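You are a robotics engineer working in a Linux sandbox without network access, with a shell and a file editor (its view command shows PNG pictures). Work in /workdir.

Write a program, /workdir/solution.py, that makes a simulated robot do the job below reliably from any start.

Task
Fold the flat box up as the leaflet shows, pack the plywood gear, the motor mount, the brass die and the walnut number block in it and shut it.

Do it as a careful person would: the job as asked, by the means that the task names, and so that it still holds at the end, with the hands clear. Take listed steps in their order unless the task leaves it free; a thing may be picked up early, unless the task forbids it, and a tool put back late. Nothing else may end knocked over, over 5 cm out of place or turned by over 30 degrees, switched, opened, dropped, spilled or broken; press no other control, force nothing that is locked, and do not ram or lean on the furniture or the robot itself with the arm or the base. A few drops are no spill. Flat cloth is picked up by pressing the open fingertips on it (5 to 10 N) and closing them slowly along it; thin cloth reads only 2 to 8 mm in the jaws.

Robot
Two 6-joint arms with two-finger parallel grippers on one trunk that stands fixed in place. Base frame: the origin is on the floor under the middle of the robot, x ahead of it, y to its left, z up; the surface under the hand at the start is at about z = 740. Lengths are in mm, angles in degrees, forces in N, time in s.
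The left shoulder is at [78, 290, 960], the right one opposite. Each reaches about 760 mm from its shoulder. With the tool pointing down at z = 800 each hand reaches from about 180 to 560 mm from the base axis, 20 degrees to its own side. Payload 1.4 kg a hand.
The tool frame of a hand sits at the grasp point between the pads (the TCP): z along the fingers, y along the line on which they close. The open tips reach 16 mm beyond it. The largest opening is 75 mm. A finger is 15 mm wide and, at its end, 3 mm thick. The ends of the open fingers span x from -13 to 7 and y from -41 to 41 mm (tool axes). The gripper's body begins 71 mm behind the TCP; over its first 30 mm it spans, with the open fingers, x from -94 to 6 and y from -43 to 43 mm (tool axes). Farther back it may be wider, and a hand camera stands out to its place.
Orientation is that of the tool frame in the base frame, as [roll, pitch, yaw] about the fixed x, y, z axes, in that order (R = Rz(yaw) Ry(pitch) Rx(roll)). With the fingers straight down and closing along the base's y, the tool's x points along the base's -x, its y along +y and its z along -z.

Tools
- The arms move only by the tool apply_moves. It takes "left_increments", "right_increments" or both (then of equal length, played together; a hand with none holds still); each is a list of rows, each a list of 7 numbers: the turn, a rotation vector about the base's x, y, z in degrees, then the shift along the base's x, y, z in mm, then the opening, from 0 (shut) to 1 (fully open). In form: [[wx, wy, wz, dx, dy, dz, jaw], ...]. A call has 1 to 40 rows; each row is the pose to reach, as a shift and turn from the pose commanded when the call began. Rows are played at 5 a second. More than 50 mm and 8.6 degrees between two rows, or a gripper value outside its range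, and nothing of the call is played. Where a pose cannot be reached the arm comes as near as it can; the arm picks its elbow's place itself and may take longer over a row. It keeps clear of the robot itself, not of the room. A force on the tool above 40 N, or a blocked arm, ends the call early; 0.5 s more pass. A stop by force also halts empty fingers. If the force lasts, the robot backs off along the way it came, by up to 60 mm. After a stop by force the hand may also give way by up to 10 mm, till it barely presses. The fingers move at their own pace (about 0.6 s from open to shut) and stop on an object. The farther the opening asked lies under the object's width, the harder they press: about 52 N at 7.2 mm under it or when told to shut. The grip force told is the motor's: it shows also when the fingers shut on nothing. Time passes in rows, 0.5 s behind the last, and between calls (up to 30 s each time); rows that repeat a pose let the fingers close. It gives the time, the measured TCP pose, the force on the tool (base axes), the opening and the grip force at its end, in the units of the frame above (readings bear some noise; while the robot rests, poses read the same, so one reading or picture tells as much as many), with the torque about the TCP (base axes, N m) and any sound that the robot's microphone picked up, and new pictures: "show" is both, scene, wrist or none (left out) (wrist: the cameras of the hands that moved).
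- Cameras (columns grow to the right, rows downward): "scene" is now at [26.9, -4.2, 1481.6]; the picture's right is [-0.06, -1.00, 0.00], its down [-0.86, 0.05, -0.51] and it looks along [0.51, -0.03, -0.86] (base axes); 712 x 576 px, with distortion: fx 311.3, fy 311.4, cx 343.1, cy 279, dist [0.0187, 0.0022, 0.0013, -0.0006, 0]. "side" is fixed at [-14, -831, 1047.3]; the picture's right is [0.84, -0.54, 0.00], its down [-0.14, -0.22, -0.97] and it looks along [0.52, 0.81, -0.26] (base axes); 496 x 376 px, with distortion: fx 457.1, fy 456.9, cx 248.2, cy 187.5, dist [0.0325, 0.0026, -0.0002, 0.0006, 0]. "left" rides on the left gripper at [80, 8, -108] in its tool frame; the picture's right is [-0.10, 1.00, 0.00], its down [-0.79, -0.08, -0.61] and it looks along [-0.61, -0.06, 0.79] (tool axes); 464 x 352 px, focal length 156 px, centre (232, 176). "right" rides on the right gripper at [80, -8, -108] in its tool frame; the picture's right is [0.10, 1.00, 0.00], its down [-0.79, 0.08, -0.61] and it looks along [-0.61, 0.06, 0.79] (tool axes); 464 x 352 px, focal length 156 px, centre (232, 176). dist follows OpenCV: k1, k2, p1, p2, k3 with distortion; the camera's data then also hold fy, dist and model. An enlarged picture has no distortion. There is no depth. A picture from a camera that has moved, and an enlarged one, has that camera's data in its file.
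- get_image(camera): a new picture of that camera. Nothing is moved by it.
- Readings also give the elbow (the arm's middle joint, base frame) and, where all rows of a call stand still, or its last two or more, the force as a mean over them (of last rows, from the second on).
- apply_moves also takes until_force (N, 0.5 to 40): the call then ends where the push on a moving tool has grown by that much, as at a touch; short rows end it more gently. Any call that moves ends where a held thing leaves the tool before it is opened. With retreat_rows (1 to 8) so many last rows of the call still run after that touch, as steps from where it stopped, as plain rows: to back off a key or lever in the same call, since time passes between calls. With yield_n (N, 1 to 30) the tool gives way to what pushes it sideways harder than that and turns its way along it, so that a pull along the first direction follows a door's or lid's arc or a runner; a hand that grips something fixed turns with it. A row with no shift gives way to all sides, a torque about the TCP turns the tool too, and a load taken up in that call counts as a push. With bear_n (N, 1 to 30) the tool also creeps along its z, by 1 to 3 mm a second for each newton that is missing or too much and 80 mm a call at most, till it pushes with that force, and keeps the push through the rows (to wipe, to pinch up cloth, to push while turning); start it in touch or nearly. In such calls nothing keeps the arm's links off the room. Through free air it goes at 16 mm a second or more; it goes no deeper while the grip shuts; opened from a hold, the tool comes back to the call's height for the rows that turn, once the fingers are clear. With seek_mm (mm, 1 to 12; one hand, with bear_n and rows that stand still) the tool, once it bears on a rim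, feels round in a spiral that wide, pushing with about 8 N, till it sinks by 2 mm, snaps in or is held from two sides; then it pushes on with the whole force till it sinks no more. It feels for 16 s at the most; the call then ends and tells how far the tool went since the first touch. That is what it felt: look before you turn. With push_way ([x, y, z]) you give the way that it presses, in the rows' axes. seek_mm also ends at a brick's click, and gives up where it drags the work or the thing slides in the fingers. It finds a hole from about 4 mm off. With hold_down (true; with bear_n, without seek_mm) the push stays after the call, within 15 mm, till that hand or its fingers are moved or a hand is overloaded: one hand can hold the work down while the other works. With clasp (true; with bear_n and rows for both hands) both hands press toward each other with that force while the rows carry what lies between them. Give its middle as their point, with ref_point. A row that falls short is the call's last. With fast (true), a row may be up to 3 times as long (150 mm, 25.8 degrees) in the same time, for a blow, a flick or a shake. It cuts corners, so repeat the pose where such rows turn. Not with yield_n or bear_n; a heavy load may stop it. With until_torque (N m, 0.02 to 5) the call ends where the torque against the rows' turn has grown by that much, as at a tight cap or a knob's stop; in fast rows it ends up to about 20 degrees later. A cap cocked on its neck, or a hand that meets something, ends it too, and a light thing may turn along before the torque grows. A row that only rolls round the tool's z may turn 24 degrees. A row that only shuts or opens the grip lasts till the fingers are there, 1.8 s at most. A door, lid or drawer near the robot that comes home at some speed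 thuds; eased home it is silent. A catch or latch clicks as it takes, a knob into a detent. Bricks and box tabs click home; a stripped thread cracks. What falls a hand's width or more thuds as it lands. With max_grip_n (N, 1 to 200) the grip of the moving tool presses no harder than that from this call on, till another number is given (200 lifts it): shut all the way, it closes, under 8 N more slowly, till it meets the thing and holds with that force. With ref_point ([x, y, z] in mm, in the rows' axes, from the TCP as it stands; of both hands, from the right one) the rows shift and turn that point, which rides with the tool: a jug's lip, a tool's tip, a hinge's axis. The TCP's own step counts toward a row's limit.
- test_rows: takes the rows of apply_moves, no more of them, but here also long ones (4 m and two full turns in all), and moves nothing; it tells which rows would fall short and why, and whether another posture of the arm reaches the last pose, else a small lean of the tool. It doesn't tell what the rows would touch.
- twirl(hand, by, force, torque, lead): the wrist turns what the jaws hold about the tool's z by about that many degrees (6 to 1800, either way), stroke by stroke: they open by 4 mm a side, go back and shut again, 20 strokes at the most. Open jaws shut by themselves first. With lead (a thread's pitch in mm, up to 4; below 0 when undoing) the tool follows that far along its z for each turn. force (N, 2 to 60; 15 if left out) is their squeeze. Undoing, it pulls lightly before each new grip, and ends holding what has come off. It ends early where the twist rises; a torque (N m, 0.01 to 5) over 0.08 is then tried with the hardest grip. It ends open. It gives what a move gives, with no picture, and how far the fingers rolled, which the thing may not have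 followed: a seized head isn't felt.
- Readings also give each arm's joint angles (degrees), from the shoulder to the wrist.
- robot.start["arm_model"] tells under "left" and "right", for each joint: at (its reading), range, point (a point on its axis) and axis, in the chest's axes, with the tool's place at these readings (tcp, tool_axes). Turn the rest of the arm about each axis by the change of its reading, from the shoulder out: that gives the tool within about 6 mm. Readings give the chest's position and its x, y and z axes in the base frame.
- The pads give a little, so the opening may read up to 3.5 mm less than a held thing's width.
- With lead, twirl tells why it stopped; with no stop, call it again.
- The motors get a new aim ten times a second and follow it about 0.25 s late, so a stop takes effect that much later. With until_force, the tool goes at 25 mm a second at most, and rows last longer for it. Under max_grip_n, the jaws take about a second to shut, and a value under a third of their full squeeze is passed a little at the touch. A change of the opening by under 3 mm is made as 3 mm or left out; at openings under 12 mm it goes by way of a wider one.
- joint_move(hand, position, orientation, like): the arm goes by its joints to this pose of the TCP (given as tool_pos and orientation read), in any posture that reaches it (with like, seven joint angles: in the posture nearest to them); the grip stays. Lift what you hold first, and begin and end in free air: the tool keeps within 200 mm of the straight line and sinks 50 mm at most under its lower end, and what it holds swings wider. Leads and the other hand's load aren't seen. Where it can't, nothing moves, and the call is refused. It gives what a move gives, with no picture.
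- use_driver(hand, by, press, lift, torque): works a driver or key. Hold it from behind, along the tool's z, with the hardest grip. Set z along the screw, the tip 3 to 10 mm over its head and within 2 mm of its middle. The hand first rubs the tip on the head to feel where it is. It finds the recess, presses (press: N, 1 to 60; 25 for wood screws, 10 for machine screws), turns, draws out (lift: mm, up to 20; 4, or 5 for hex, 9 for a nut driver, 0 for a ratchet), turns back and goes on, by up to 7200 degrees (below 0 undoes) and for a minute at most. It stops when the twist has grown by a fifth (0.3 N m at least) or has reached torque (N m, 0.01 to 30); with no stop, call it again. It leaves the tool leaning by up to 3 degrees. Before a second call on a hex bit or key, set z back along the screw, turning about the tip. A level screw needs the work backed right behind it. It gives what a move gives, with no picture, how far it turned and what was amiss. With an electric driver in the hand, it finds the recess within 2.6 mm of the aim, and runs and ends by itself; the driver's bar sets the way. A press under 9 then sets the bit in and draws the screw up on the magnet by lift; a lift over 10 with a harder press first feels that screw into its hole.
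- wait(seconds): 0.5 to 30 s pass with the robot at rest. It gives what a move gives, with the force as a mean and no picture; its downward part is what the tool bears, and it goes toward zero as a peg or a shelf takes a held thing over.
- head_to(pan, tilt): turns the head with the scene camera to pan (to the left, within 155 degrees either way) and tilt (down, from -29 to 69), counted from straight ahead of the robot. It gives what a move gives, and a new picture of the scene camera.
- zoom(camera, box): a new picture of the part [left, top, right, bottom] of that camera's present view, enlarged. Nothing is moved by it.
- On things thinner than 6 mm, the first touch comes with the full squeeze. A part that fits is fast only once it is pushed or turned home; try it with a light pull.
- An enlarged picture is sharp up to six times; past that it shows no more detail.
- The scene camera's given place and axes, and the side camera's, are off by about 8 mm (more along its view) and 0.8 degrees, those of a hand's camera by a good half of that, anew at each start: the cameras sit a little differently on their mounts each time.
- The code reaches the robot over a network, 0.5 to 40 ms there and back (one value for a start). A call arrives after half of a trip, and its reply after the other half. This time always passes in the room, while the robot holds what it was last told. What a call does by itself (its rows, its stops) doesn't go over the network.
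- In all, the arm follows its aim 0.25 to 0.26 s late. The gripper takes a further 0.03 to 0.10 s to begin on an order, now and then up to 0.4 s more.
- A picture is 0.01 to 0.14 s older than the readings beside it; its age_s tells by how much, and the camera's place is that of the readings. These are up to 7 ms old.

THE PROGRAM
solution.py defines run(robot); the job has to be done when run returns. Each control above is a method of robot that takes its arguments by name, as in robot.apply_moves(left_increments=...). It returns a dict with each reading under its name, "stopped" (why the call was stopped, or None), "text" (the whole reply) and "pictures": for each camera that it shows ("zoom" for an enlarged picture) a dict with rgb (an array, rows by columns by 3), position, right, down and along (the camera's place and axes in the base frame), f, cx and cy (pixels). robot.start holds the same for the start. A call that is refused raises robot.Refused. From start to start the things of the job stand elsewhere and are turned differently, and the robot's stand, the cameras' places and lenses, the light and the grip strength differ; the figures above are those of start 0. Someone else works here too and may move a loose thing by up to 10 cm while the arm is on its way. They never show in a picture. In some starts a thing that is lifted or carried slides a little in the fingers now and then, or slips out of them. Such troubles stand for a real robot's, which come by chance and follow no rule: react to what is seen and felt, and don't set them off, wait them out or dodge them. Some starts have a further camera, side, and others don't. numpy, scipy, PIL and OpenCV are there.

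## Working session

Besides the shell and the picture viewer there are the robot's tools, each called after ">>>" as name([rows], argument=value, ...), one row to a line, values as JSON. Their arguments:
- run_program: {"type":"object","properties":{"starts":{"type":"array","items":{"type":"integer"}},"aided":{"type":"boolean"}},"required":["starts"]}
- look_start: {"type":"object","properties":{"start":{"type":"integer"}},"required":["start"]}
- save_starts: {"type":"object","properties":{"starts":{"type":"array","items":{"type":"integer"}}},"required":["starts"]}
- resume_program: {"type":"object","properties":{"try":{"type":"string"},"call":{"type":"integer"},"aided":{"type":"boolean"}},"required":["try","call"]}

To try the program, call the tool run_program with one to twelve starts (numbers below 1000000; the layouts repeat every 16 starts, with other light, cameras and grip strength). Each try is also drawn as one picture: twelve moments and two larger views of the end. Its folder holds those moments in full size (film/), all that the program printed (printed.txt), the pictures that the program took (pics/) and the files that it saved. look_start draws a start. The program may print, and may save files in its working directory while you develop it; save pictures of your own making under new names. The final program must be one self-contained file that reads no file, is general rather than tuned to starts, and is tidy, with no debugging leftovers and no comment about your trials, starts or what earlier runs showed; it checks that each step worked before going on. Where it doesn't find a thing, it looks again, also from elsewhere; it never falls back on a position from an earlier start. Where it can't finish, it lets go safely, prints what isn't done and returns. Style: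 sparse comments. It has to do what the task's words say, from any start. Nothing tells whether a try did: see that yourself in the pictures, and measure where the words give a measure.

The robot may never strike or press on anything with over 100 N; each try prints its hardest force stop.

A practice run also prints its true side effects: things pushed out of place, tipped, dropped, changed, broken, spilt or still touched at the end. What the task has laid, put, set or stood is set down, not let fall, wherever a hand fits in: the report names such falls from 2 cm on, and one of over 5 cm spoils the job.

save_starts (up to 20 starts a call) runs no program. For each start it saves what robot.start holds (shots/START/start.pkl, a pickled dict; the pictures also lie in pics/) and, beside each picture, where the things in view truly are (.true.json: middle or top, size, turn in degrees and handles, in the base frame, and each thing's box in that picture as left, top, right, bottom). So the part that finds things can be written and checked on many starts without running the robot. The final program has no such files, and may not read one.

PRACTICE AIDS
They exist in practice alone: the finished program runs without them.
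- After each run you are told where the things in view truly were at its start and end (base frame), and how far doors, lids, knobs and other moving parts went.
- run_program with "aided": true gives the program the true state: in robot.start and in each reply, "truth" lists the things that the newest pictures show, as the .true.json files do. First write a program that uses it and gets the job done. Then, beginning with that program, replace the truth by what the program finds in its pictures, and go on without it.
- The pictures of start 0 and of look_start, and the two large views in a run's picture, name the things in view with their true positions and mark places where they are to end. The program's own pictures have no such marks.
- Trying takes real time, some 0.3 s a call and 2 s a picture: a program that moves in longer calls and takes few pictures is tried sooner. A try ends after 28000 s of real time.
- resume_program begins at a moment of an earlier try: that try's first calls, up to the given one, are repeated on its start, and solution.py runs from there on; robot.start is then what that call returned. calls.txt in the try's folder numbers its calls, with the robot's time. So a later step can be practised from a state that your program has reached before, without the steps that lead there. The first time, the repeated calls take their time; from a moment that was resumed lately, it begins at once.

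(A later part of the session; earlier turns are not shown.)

```bash
cd /workdir/dev; cat strokes.py
```

```text
FLAP_LENGTH = {'side+': 50.5, 'side-': 50.5, 'wing+': 42.6, 'wing-': 42.6, 'flap': 42.3, 'top': 56.5}
FLAP_SPOTS = {name: np.linspace(middle - half, middle + half, 5) for name, middle, half in (
    ('side+', 0, 55), ('side-', 0, 55), ('wing+', -224, 26), ('wing-', 224, 26), ('flap', 0, 50), ('top', 0, 44), ('back', 0, 36))}
FLAP_SPOTS['front'] = vec(-56, -49, -42, 42, 49, 56)


def crease_frame(angles, name):
    """In the box's frame: x along the crease, y outward over the flat panel, z up from its parent."""
    return panel_poses(np.eye(4), angles)[PANELS[name][0]] @ CREASE_FRAMES[name]


def sprung(angle):
    """Where a crease comes to rest after being bent that far."""
    return max(0.55 * (angle - 9), 0)


def rim(name, angle):
    return (rx(angle) @ vec(0, FLAP_LENGTH[name], -CARD / 2))[1:] - (0, CARD / 2)


def fork_stroke(angles, name, rows, changes, touched):
    """The jaws work across a crease. Rows: the inner fingertip's place and height, the hand's inward roll,
    the opening and the downward push."""
    inner, z, roll, opening, press = np.array(rows, float).T[:5]
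    along, flip, pitch = np.array([(along, flip, pitch) for along in FLAP_SPOTS[name] for flip in (0, 180)
                                   for pitch in (-24, -12, 0, 12, 24)], float).T[..., None]
    R = turns(0, roll) @ turns(1, pitch) @ turns(2, flip) @ DOWN
    zero = np.zeros(R.shape[:2])
    pin = np.stack([along + zero, inner + zero, CARD / 2 + z + 2.5 * np.maximum(np.sin(np.radians(roll)), 0) + zero], -1)
    middle = np.stack([zero, opening / 2 + zero, 5.5 * np.abs(np.sin(np.radians(pitch))) + zero], -1)
    T = crease_frame(angles, name) @ tip_poses(R, pin + (turns(0, roll) @ middle[..., None])[..., 0])
    cost = np.abs(pitch[:, 0]) / 3 + np.abs(along[:, 0] - FLAP_SPOTS[name].mean()) / 40
    return Stroke(T, opening, shapes_of(angles, changes), press, touched, cost)


def flap_stroke(angles, name, rows):
    """A fork stroke whose rows end with the flap's angle."""
    return fork_stroke(angles, name, rows, [{name: row[-1]} for row in rows], (name, PANELS[name][0], 'inner'))


def landing(pin, wide, roll, press, angle, high):
    return ([(pin, z, roll, wide, 0, angle) for z in (max(high + 20, 42), 7, 3, 0)]
            + [(pin, 0, roll, wide, press * k, angle) for k in (0.5, 1)])


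def prise_stroke(angles, name, most=46):
    """One finger pins the card at the crease, the other grips the flap's edge, and the hand rolls it up."""
    start = angles[name]
    edge = rim(name, start)
    if name == 'top':
        angles = {**angles, 'front_ear+': 110, 'front_ear-': 110}  # they give way to the finger's back
    wide = min(edge[0] + 26, 75)
    rows = landing(edge[0] + (4 if name == 'top' else 8) - wide, wide, -3, 18, start, edge[1])
    for roll in np.r_[-3.2, -3.2, -1.5, -1.5, np.linspace(2, most, int(most / 6.5) + 1), [most] * 4]:
        rows.append((-10, 0, roll, edge[0] + 9, 18, start + 1.11 * (roll + 3.2)))
    rest = sprung(rows[-1][-1])
    loose = min(FLAP_LENGTH[name] + 28, 75)
    rows += [(-10, 0, most, loose - 6, 14, rest), (-10, 0, most - 6, loose, 6, rest), (-11, 8, most - 12, loose, 0, rest),
             (-11, 26, most / 2, loose, 0, rest), (-11, rim(name, rest)[1] + 26, most / 3, loose, 0, rest)]
    return flap_stroke(angles, name, rows)


def bend_stroke(angles, name, most=34):
    """The jaws close on a raised flap and bend it inward as far as it goes."""
    start = angles[name]
    edge = rim(name, start)
    rows = landing(-20, edge[0] + 27, -3, 16, start, edge[1])
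    for angle in np.linspace(start, 90 + most, 11):
        roll = np.interp(angle, (start + 15, 90 + most), (-3, most))
        rows.append((-18, 0, roll, (rx(-roll) @ vec(0, *(rim(name, angle) + (18, 0))))[1] - 2, 16, angle))
    rows += [(-11, 0, most, 9, 8, angle), (-3.5, 0, most, 0, 5, angle), (-3.5, 0, most, 0, 5, angle)]
    rows += [(-3.5, 0, most * 0.75, 22, 8, 105), (-5, 0, most * 0.4, 30, 6, 85), (-12, 8, 6, 34, 0, 85), (-15, 68, 6, 34, 0, 85)]
    return flap_stroke(angles, name, rows)


def overbend_stroke(angles, name, most):
    """Where the hand can't roll far: one finger pins the card well inside, and the other's tip presses a steep flap over."""
    start = angles[name]
    edge = rim(name, start)
    pin = max(edge[0] - 68, -48)
    rows = landing(pin, 75, -2, 20, start, edge[1])
    for angle in np.linspace(start, 150, 11):
        roll = np.interp(angle, (start, 110), (-2, most))
        to_edge = (rx(-roll) @ vec(0, *(rim(name, angle) - (pin, 0))))[1]
        to_face = (CARD - pin * np.sin(np.radians(angle))) / np.sin(np.radians(angle - roll))
        rows.append((pin, 0, roll, max(to_edge, to_face) - np.interp(angle, (110, 150), (2, 5)), 20, angle))
    rows += [rows[-1], (pin, 0, most * 0.75, 55, 10, 100), (pin, 0, most * 0.3, 72, 6, 85), (pin, 8, 4, 72, 0, 85), (pin, 68, 4, 72, 0, 85)]
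    return flap_stroke(angles, name, rows)


def carry_stroke(angles, name, roll):
    """The jaws take a standing wall; the four middle rows ride with the box."""
    start, held = angles[name], 90 + roll
    y, z = 24 * np.cos(np.radians(held)), 24 * np.sin(np.radians(held))
    top = rim(name, start)[0]
    wide = abs(top - y) + 36
    apart = (min(y, top) - 18, wide)
    rows = [(apart[0], 74, roll, wide, 0, start), (apart[0], z - wide / 2 * np.sin(np.radians(roll)), roll, wide, 0, start)]
    rows += [(y, z, roll, 0, 0, held)] * 5
    return flap_stroke(angles, name, rows + rows[1::-1])


def slide_stroke(angles, press=12):
    """The open fingertips press on the base and draw the box along; the four middle rows ride with it."""
    rng, count = np.random.default_rng(2), 600
    pitch, spots = rng.uniform(-35, 35, count), rng.uniform(-50, 50, (count, 2))
    R = turns(2, rng.uniform(0, 360, count)) @ turns(1, pitch) @ DOWN
    T = tip_poses(R, np.c_[spots, CARD / 2 + 5.5 * np.abs(np.sin(np.radians(pitch)))])
    T = np.stack([hover(T, 80), lifted(T, 6 * UP)] + [T] * 5 + [lifted(T, 6 * UP), hover(T, 80)], 1)
    return Stroke(T, 70, shapes_of(angles, [{}]), [0, 0] + [press] * 5 + [0, 0], ('base',), np.abs(pitch) / 8 + np.hypot(*spots.T) / 40)


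def behind_wall(front, fold, distance):
    """A fingertip behind the rolled wall, this far along it from its foot, with the other finger backing the front wall.
    Gives that fingertip's place and height, the hand's roll, the opening, the front wall's angle and the fold."""
    slopes = front + vec(0, rolled(front, fold)['top'], fold)
    lengths = np.clip(distance - vec(0, 51, 58), 0, (51, 7, 99))
    slope = slopes[lengths > 0][-1]
    y, z = lengths @ turns(0, slopes)[:, 1:, 1] - np.interp(slope, (90, 130), (4, 1.4)) * rx(slope)[1:, 2]
    across = 1.4 + 43 * np.cos(np.radians(front)) + np.interp(fold, (150, 180), (3, 0)) - y
    roll = np.clip(-np.degrees(np.arctan2(z - 43, across)), -50, 2) if distance > 51 else -50
    opening = max(across / np.cos(np.radians(roll)), min(z - 43, 35) / 0.77) * (distance > 51)
    return y, z - CARD / 2, roll, opening, front, fold


def roll_rows(front, fold):
    """The shut fingers get under the raised edge, lift it till the front wall stays off the table, and then raise that.
    One climbs over its top and folds the rest over the ears, with the front wall let back a little lest it jam between
    the sides. The jaws pinch the two walls, and they open wide to leave them."""
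    edge, least = max(behind_wall(front, fold, 107)[0], 55), max(fold, 40)
    rows = [(edge + y, z, -50, 0, front, fold) for y, z in ((30, 75), (12, 22), (5, 3))]
    if front < 14:
        rows += [(y, z, -50, 0, max(front, angle), least) for y, z, angle in (
            (min(edge, 80), 3, 0), (65, 4, 2), (62, 16, 14), (56, 27, 26), (47, 38, 40), (58, 19, 18), (60, 4, 14))]
    rows += [(y, 3, -50, 0, max(front, 14), least) for y in (52, 43)]
    rows += [(*behind_wall(angle, least, 40)[:4], max(front, angle), least) for angle in (26, 42, 58, 74, 88)]
    rows += [behind_wall(88, least, distance) for distance in (50, 60, 73, 86)]
    rows += [behind_wall(np.interp(angle, (60, 95, 125, 180), (88, 83, 83, 90)), angle, np.interp(angle, (130, 180), (90, 93)))
             for angle in (56, 72, 88, 104, 120, 135, 150, 165, 180) if angle > min(least, 140)]
    y, z, roll, opening = rows[-1][:4]
    return rows + [(y + (opening - 75) / 2, height, roll, 75, 90, 180) for height in (z + 3, 72)]


def roll_strokes(angles):
    """One hand rolls the wall while the other pins the base; that one then presses on the wall's top."""
    rows = roll_rows(angles['front'], angles['top'] + angles['inner'])
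    changes = [rolled(*row[4:]) for row in rows]
    work = fork_stroke(angles, 'front', [(*row[:4], 0) for row in rows], changes, ROLL + FRONT_EARS)
    R = leanings(35, 2500, 3)[0]
    R = R[np.abs(R[:, 1, 1]) > 0.75]
    spots = np.c_[np.full(len(R), 77), np.resize((-68, -62, -54, 54, 62, 68), len(R)), 56 - lowest_tip(R)]
    T = tip_poses(R, spots)
    press = Stroke(np.stack([lifted(T, 25 * UP), T], 1), 0, shapes_of(angles, changes[-1:]), [0, 25], ROLL + FRONT_EARS,
                   15 * (1 + R[:, 2, 2]) + 25 * np.abs(R[:, 0, 2] + 0.1))
    return work, hold_stroke(work, (-50, -40), (-25, 40), press=20), press


def lowest_tip(R):
    return (SHUT_FINGERS[:8] @ np.swapaxes(R, -1, -2))[..., 2].min(1)


def against(panel, name, spot, R, sign):
    """Poses of the shut fingers as they touch a panel with their tips over a spot, pushing along its normal
    times sign; and where on the panel they touch."""
    local = np.swapaxes(panel[..., :3, :3], -1, -2) @ R
    points = SHUT_FINGERS @ np.swapaxes(local, -1, -2)
    low, high = PANEL_BOUNDS[name]
    flat = points[..., :2] + spot[..., None, :]
    depth = np.where(((flat > low[:2] - 1) & (flat < high[:2] + 1)).all(-1), sign * points[..., 2], -9)
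    share = np.exp(depth - depth.max(-1, keepdims=True))
    tip = np.concatenate([np.broadcast_to(spot, depth.shape[:-1] + (2,)), -sign * (depth.max(-1, keepdims=True) + CARD / 2)], -1)
    return panel @ tip_poses(local, tip), (flat * share[..., None]).sum(-2) / share.sum(-1)[..., None]


def sweep_stroke(angles, name, spots, changes, back, badness, follow=(0,), tilt=50, away=None):
    """The shut fingers push a panel from behind through these changes of the angles, and leave it as it springs back."""
    shapes = shapes_of(angles, [changes[0]] * 2 + changes + [back] * 3)
    panel, rng = shapes[name], np.random.default_rng(1)
    R = leanings(tilt, 1000)[0]
    spot, share = np.array(spots, float)[rng.integers(len(spots), size=len(R))], rng.choice(follow, len(R))
    turned = np.cumsum([vec(0, 0, 0)] + [rotvec(b[:3, :3] @ a[:3, :3].T) for a, b in zip(panel, panel[1:])], 0)
    turned -= turned[2:-3].mean(0)
    along = Rotation.from_rotvec(np.radians(share[:, None, None] * turned).reshape(-1, 3)).as_matrix()
    T, touch = against(panel, name, spot[:, None], along.reshape(len(R), -1, 3, 3) @ R[:, None], 1)
    for i, off in ((0, 8), (1, 8), (-2, 6), (-1, 6)):
        T[:, i] = lifted(T[:, i], -off * panel[i, :3, 2])
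    T[:, [0, -1]] = lifted(T[:, [0, -1]], away) if away else hover(T[:, [0, -1]], 90)
    cost = badness(touch[:, 2:-3]) + 6 * (1 + R[:, 2, 2])
    return Stroke(T[cost < 20], 0, shapes, 0, (name,), cost[cost < 20])


def hold_stroke(work, low, high, name='base', press=18):
    """The shut fingers pin a panel that lies on the table, clear of the box all through the work."""
    panel = work.shapes[name][0]
    R = leanings(45, 900, 2)[0]
    T = against(panel, name, np.random.default_rng(3).uniform(low, high, (len(R), 2)), R, -1)[0]
    picks = np.linspace(0, len(work.opening) - 4, 4).astype(int)
    T = np.stack([hover(T, 90), lifted(T, 6 * UP)] + [T] * len(picks), 1)
    shapes = {key: states[np.r_[0, 0, picks]] for key, states in work.shapes.items()}
    return Stroke(T, 0, shapes, [0, 0, 0] + [press] * (len(picks) - 1), (name,), 10 * (1 + R[:, 2, 2]))


def ear_strokes(angles, name, most=155):
    """An ear is pushed low and far from its crease, or its side wall gives way first."""
    e, s = (1 if 'front' in name else -1), (1 if name[-1] == '+' else -1)
    spots = [(e * u, s * v) for u in (120, 126) for v in (98, 106, 114)]
    steps = np.linspace(angles[name], most, int((most - angles[name]) / 14) + 2)
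    wall = PANELS[name][0]
    upright = np.interp(steps, (0, 70), (angles[wall], min(angles[wall] + 7, 91)))

    def badness(touch):
        lever, height = np.abs(touch[..., 0]) - 78.5, np.abs(touch[..., 1]) - 86.5
        lean = ((0.45 * steps + 5) * np.cos(np.radians(steps)) * height / lever).max(1)
        return np.maximum(lean - 8, 0) ** 2 / 8 + np.maximum(38 - lever.min(1), 0) / 2

    work = sweep_stroke(angles, name, spots, [{name: a, wall: b} for a, b in zip(steps, upright)], {name: sprung(most) + 3}, badness, (0, 0.25, 0.5), 40)
    return work, hold_stroke(work, (-65, -65), (65, 65))


def lift_strokes(angles, last_roll):
    """The jaws take the lid's flap and draw the back wall up by it, far enough for a finger to get underneath."""
    start, most, rows, changes = angles['back'] + angles['lid'], last_roll + 28, [], []
    rest = sprung(most) + 6
    for slope, opening, away in [(start, 34, 60), (start, 34, 0), (start, 0, 0), (start, 0, 0)] + [
            (a, 0, 0) for a in (*np.linspace(start, most, 5)[1:], most, rest)] + [(rest, 34, 0), (rest, 34, 45)]:
        roll = np.interp(slope, (start, most), (start + angles['flap'] - 90, last_roll))
        changes.append({'back': 0.9 * slope, 'lid': 0.1 * slope, 'flap': 90 + roll - slope})
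        tip = 51.2 * rx(0.9 * slope)[1:, 1] + 153 * rx(slope)[1:, 1] + rx(roll)[1:, 1:] @ (-opening / 2, 14 + away)
        rows.append((*tip, roll, opening, 0))
    work = fork_stroke(angles, 'back', rows, changes, ('lid', 'flap'))
    return work, hold_stroke(work, (-55, -45), (-10, 45))


def back_strokes(angles):
    changes = [{'back': back, 'lid': lid} for back, lid in np.linspace((angles['back'], angles['lid']), (91, max(angles['lid'], 14)), 7)]
    work = sweep_stroke(angles, 'lid', [(-266, v) for v in (-25, 0, 25)], changes, {'back': 48, 'lid': angles['lid']},
                        lambda touch: np.zeros(len(touch)), (0, 0.25, 0.5), 55, (-40, 0, 0))
    return work, hold_stroke(work, (-15, -45), (35, 45))


def lid_strokes(angles):
    """One hand sweeps the lid over. The other holds the box by its front wall and then tucks the flap in."""
    back, lid, flap = angles['back'], angles['lid'], angles['flap']
    rows = [(back + (91 - back) * k, lid + max(10 - lid, 0) * k, flap, np.interp(k, (0.6, 1), (135, 110)))
            for k in (0, 0, 0, 0.25, 0.5, 0.75, 1)]
    rows += [(91, max(a, lid), flap, 90) for a in (24, 38, 52)] + [(91, 64, flap, 90)] * 3
    rows += [(91, a, tuck, 90) for a, tuck in ((64, 110), (69, 110), (74, 110), (79, 104), (79, 95), (84, 90), (90, 90), (90, 90))]
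    shapes = shapes_of(angles, [dict(zip(('back', 'lid', 'flap'), row)) for row in rows])
    R, rng = leanings(55, 1200)[0], np.random.default_rng(1)
    across = rng.uniform(-30, 30, (len(R), 1))
    spots = lambda u: np.stack(np.broadcast_arrays(u, across), -1)
    T, touch = against(shapes['lid'], 'lid', spots(-132.7 - np.array(rows)[:, 3]), R[:, None], 1)
    T[:, :2] = lifted(T[:, :2], -12 * shapes['lid'][0, :3, 2])
    T[:, 0], T[:, -1] = lifted(T[:, 0], (-35, 0, 10)), lifted(T[:, -1], 50 * UP)
    cost = np.abs(touch[:, 7:, 0] + 222.7).max(1) / 2 + 6 * (1 + R[:, 2, 2]) + np.abs(across[:, 0]) / 15
    sweep = Stroke(T[cost < 12], 0, shapes, 0, ('lid', 'flap'), cost[cost < 12])
    T = tip_poses(R, np.c_[np.full(len(R), 78.5), across, 53 - lowest_tip(R)])[:, None].repeat(len(rows), 1)
    depth = np.array([28, 28, 28, 27, 16])
    T[:, 12:17], touch = against(shapes['flap'][12:17], 'flap', spots(-285.7 - depth), R[:, None], 1)
    T[:, 12] = lifted(T[:, 12], (12, 0, 0))
    for i, base, shift in ((0, 2, (10, 0, 45)), (1, 2, (0, 0, 6)), (11, 2, (22, 0, 14)), (17, 2, (12, 0, 16)), (np.s_[18:], [2], (45, 0, 45))):
        T[:, i] = lifted(T[:, base], shift)
    cost = np.abs(touch[..., 0] + 285.7 + depth).max(1) / 2 + 6 * (1 + R[:, 2, 2]) + np.abs(across[:, 0]) / 15
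    press = np.where(np.abs(np.arange(len(rows)) - 6.5) < 4, 10, 0)
    return sweep, Stroke(T[cost < 12], 0, shapes, press, ('front', 'top', 'inner', 'flap'), cost[cost < 12])
```

```bash
cd /workdir/dev; cat fold.py
```

```text
LATCHED = {'top': (78, 2), 'inner': (101, 2), **dict.fromkeys(('front',) + SIDES + FRONT_EARS, (89.5, 2))}
HALF_LATCHED = {'front': (88, 20), 'top': (76, 25), 'inner': (98, 25)}
UNROLLED = {'front': (45, 20), 'top': (25, 25), 'inner': (45, 25), **dict.fromkeys(SIDES, (83, 4))}


def is_latched(angles):
    return angles['front'] > 75 and angles['top'] + angles['inner'] > 150


def is_shut(angles):
    return angles['back'] > 85 and angles['back'] + angles['lid'] > 176


def next_steps(angles, tries):
    """What may be done next, in the leaflet's order. A fold that has been tried often may stand a little less upright."""
    def short(kind, names, least, free=1):
        return [(kind, name) for name in names if angles[name] < least - 2.5 * max(tries[kind, name] - free, 0)]

    def raising(names, least):
        return short('prise', names, 30, 3) + [step for step in short('bend', names, least) if not short('prise', step[1:], 30, 3)]

    if not is_latched(angles):
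        lip = angles['front'] * 1.9 + angles['top'] + angles['inner'] * 0.9
        folded = max(angles[name] for name in FRONT_EARS) > 30
        free = [side for side in SIDES if all(angles[name] < 30 for name in FRONT_EARS + BACK_EARS if PANELS[name][0] == side)]
        return (raising(free, 79) or [('prise', 'top')] * bool(lip < (14 if folded else 17.5) - max(tries['prise', 'top'] - 2, 0))
                or short('straighten', SIDES, 74) or short('sweep', BACK_EARS + FRONT_EARS, 78)
                or short('straighten', SIDES, 81) or [('roll', 'front')])
    if angles['back'] < 27:
        flat = angles['back'] + angles['lid'] < 11
        return (flat and (raising(['flap'], 60) or raising(WINGS, 80)) or short('sweep', BACK_EARS, 79)
                or [('lift' if flat else 'sweep', 'back')])
    return []


def outcome(step, angles):
    """The angles to expect after a step, and how far off they may be."""
    kind, name = step
    if step == ('prise', 'top'):
        return {'front': (angles['front'], 2.5), 'top': (angles['top'] + 3, 7), 'inner': (angles['inner'] + 4, 7)}
    if kind == 'prise':
        return {name: (angles[name] + 12, 10)}
    if name in SIDES + WINGS + ('flap',):
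        return {name: (83, 8)}
    if 'ear' in name:
        return {name: (87, 10), PANELS[name][0]: (angles[PANELS[name][0]], 5)}
    return {('roll', 'front'): LATCHED,
            ('lift', 'back'): {'back': (18, 7), 'lid': (1, 4.5), 'flap': (angles['flap'], 8)},
            ('sweep', 'back'): {'back': (38, 10), 'lid': (angles['lid'], 5)},
            ('shut', 'lid'): {'back': (90, 16), 'lid': (91, 22)}}[step]


def strokes_for(step, angles):
    """The strokes that do a step, for one hand or both; the later ones are second best."""
    kind, name = step
    if kind == 'prise':
        return ([prise_stroke(angles, name, most)] for most in (46, 40, 34))
    if kind == 'bend':
        lesser = overbend_stroke if angles[name] > 54 else bend_stroke
        return ([make(angles, name, most)] for make, most in ((bend_stroke, 52), (bend_stroke, 49), (lesser, 32), (lesser, 24)))
    if kind == 'straighten':
        return [[carry_stroke(angles, name, 1)]]
    if kind == 'lift':
        return (lift_strokes(angles, roll) for roll in (35, 27, 20))
    if 'ear' in name:
        return [ear_strokes(angles, name)]
    return [{'roll': roll_strokes, 'sweep': back_strokes, 'shut': lid_strokes}[kind](angles)]


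def coming_steps(angles, tries):
    """The steps that are left, each with its strokes, if all goes well."""
    steps, angles = [], dict(angles)
    while not is_shut(angles):
        step = (next_steps(angles, tries) or [('shut', 'lid')])[0]
        steps.append((step, list(strokes_for(step, angles))))
        angles.update({name: angle for name, (angle, _) in outcome(step, angles).items()})
        if step[0] == 'prise':
            angles[step[1]] = 20 if step[1] == 'top' else 35
    return steps


class Folder(Watcher):
    def __init__(self, robot):
        super().__init__(robot)
        self.tries = Counter()

    def with_presses(self, ways, press, box):
        """Those ways of rolling whose pinch leaves room for the other hand to press on the wall."""
        presses, kept = self.room.ways(press, box, sorted({OTHER[way.side] for way in ways}), 120), []
        for way in ways:
            if others := [p for p in presses if p.side != way.side]:
                gaps = arms_gap(np.array([p.balls[-1] for p in others])[:, None], way.balls[-3:]).min(1)
                merits = (gaps > 16) * (30 + np.minimum(gaps, 30) / 2 + np.array([p.score for p in others]) / 2)
                way.score, way.press = way.score + merits.max() - 45, others[merits.argmax()]
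                kept += [way] * bool(merits.max())
        return sorted(kept, key=lambda way: -way.score)

    def plan(self, choices, box):
        """The best ways for any of these strokes with the box at this pose, and their score; or None."""
        best = None
        for rank, strokes in enumerate(choices):
            ways = self.room.ways(strokes[0], box)
            if len(strokes) > 2:
                ways = self.with_presses(ways, strokes[2], box)
            found = ways and (self.room.pair(ways, strokes[1], box) if strokes[1:] else (ways[0].score, ways[0]))
            if found and (not best or found[0] - 4 * rank > best[0]):
                best = found[0] - 4 * rank, *found[1:]
            if best and best[0] > 8 - 4 * rank:
                break
        return best

    def arrive(self, way, alone=True):
        """Brings a hand to a way's first pose and gives the way's poses as the box is seen from there."""
        if alone:
            self.make_room(way)
        planned = self.belief.panels()
        self.go(way, alone=alone)
        lost = not self.look(way.side) and self.in_sight
        shift = rim_points(self.belief.panels(), PANELS)[0] - rim_points(planned, PANELS)[0]
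        if lost or np.linalg.norm(shift, axis=-1).max() > 16:
            raise Mishap('the box is not as it was')
        return self.belief.box() @ way.T

    def pin(self, way, holder):
        self.follow(holder.side, self.arrive(holder)[:4], 0, holder.pushes[:4])
        return self.arrive(way, False)

    def unpin(self, holder):
        T = self.arms[holder.side].aimed()
        self.follow(holder.side, [T, hover(T, FLOOR_Z + 90)], 0)

    def prise(self, way):
        side, T, opening, pushes = way.side, self.arrive(way), way.opening, way.pushes
        self.follow(side, T[:6], opening[:6], pushes[:6], max_grip_n=200)
        self.play({side: T[6:-5]}, {side: (opening[6] - 14) / 75}, {side: pushes[6:-5]}, max_grip_n=16)
        self.follow(side, T[-5:], opening[-5:], pushes[-5:], max_grip_n=200)

    def bend(self, way):
        T = self.arrive(way)
        self.follow(way.side, T[:-4], way.opening[:-4], way.pushes[:-4], max_grip_n=200)
        self.robot.wait(seconds=8)
        self.follow(way.side, T[-4:], way.opening[-4:], way.pushes[-4:])

    def straighten(self, way):
        """A wall that has been pushed outward stays leaning; a pinch sets it upright again."""
        self.follow(way.side, self.arrive(way), way.opening, max_grip_n=200)

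    def sweep(self, way, holder, seconds=5, mm=14):
        T = self.pin(way, holder)
        self.follow(way.side, T[:-3], way.opening[:-3], mm=mm, max_grip_n=200)
        self.robot.wait(seconds=seconds)
        self.follow(way.side, T[-3:], way.opening[-3:], mm=mm)
        self.unpin(holder)

    def lift(self, way, holder):
        self.sweep(way, holder, 2, 20)

    def roll(self, way, holder):
        side, arm, T = way.side, self.arms[way.side], self.pin(way, holder)
        self.follow(side, T[:3], 0, max_grip_n=200)
        self.clicks *= self.belief['front'] > 75
        try:
            for i in range(3, len(T) - 2):
                if way.opening[i] and not way.opening[i - 1]:
                    self.disturb({name: (angle, 9) for name, angle in rolled(88, self.belief['top'] + self.belief['inner']).items()}, 6)
                    self.fit(self.picture(side), (16, 8, 4, 3))
                    T = self.belief.box() @ way.T
                pressing = i >= len(T) - 7
                if self.force(side, T[i], way.opening[i], 18, 6, 3, not pressing) > (16 if pressing else 25):
                    raise Mishap('the front wall does not roll over')
            arm.load[:] = 0
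            self.follow(side, [T[-3]] * 3, 9.5)
            if self.clicks < 2:
                self.unpin(holder)
                self.disturb({name: (angle, 3) for name, angle in rolled(90, 178).items()}, 6)
                self.press_home(way.press)
        finally:
            arm.load[:] = 0
            self.follow(side, [lifted(arm.tool(), 3 * UP)] * 5, 75 * (arm.jaw > 0))
        self.follow(side, T[-1])
        self.unpin(holder)

    def press_home(self, way):
        arm = self.arms[way.side]
        self.go(way, alone=False)
        self.look(way.side)
        T = self.belief.box() @ way.T
        self.follow(way.side, T[[1, 1]], 0)
        arm.most_lean = 10
        for push in (10, 17, 21, 24, 27, 30):
            if self.clicks < 2 and arm.tool()[2, 3] > T[1, 2, 3] - 22:
                self.follow(way.side, T[[1, 1, 1]], 0, -push * UP)
        arm.most_lean = Arm.most_lean
        self.follow(way.side, T[[1, 1]], 0, -5 * UP)

    def shut(self, way, holder):
        side, T = way.side, self.pin(way, holder)
        H = self.belief.box() @ holder.T
        self.follow(side, T[:10], 0)
        self.force(side, T[10], 0, 8, 2.5)
        self.follow(holder.side, H[10:14], 0, mm=8)
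        self.force(holder.side, H[13], 0, 8, 2.5)
        for i in (14, 15, 16):
            self.play({side: [blend(T[i - 1], T[i], 0.5), T[i]], holder.side: [blend(H[i - 1], H[i], 0.5), H[i]]})
            self.arms[side].insist(T[i], 10)
        self.arms[holder.side].load[:] = 0
        self.follow(holder.side, H[17:19], 0)
        self.force(side, T[18], 0, 14, 3)
        self.follow(side, [T[19]] * 3, 0, -8 * UP)
        self.robot.wait(seconds=8)
        self.arms[side].load[:] = 0
        self.follow(side, T[19:], 0)

    def carry(self, way, goal):
        side, T = way.side, self.arrive(way)
        self.follow(side, T[[0, 1, 2, 2, 2]], way.opening[[0, 1, 2, 2, 2]], way.pushes[[0, 1, 1, 2, 2]], max_grip_n=200)
        path = np.array([T[2]] + [B @ way.T[2] for B in line(self.belief.box(), goal, 12, 3) + [goal]])
        ahead = np.diff(path[:, :3, 3], axis=0)
        friction = -0.3 * way.pushes[2, 2] * ahead / np.maximum(np.linalg.norm(ahead, axis=1), 2)[:, None]
        self.play({side: path[1:]}, pushes={side: way.pushes[2] + friction})
        reached = self.arms[side].tool() @ inv(way.T[2])
        self.belief.put_box((*reached[:2, 3], np.degrees(np.arctan2(reached[1, 0], reached[0, 0]))), 6, 3)
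        self.follow(side, self.belief.box() @ way.T[[7, 7, 8]], way.opening[7])

    def attempt(self, action, changes, way, *more):
        """Does something to the box and looks what has come of it."""
        try:
            action(way, *more)
        except Mishap:
            self.withdraw()
            changes = {name: ((angle + self.belief[name]) / 2, spread + abs(angle - self.belief[name]) / 3)
                       for name, (angle, spread) in changes.items()}
        if action == self.roll:
            changes = LATCHED if self.clicks > 1 else HALF_LATCHED if self.clicks else UNROLLED
        self.disturb(changes)
        self.measure(way.side)

    def take(self, steps):
        """Does one of these steps, if the hands can get at it where the box lies; awkwardly only once moving the box has been tried."""
        self.check_things()
        for step in sorted(steps, key=lambda step: step[0] != 'bend'):
            if self.tries[step] >= 8 + 4 * (step[0] == 'prise'):
                raise Trouble('the %s does not come right' % step[1].replace('_', ' ').strip('+-'))
            self.room.doubt = max(self.tries[step] - 2 * (step[0] == 'prise'), 0)
            found = self.plan(strokes_for(step, self.belief.angles()), self.belief.box())
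            self.room.doubt = 0
            if found and (found[0] / (len(found) - 1) > -2 or self.tries['relocate', steps[0]]):
                self.tries[step] += 1
                self.attempt(getattr(self, step[0]), outcome(step, self.belief.angles()), *found[1:])
                return True
        return False
```

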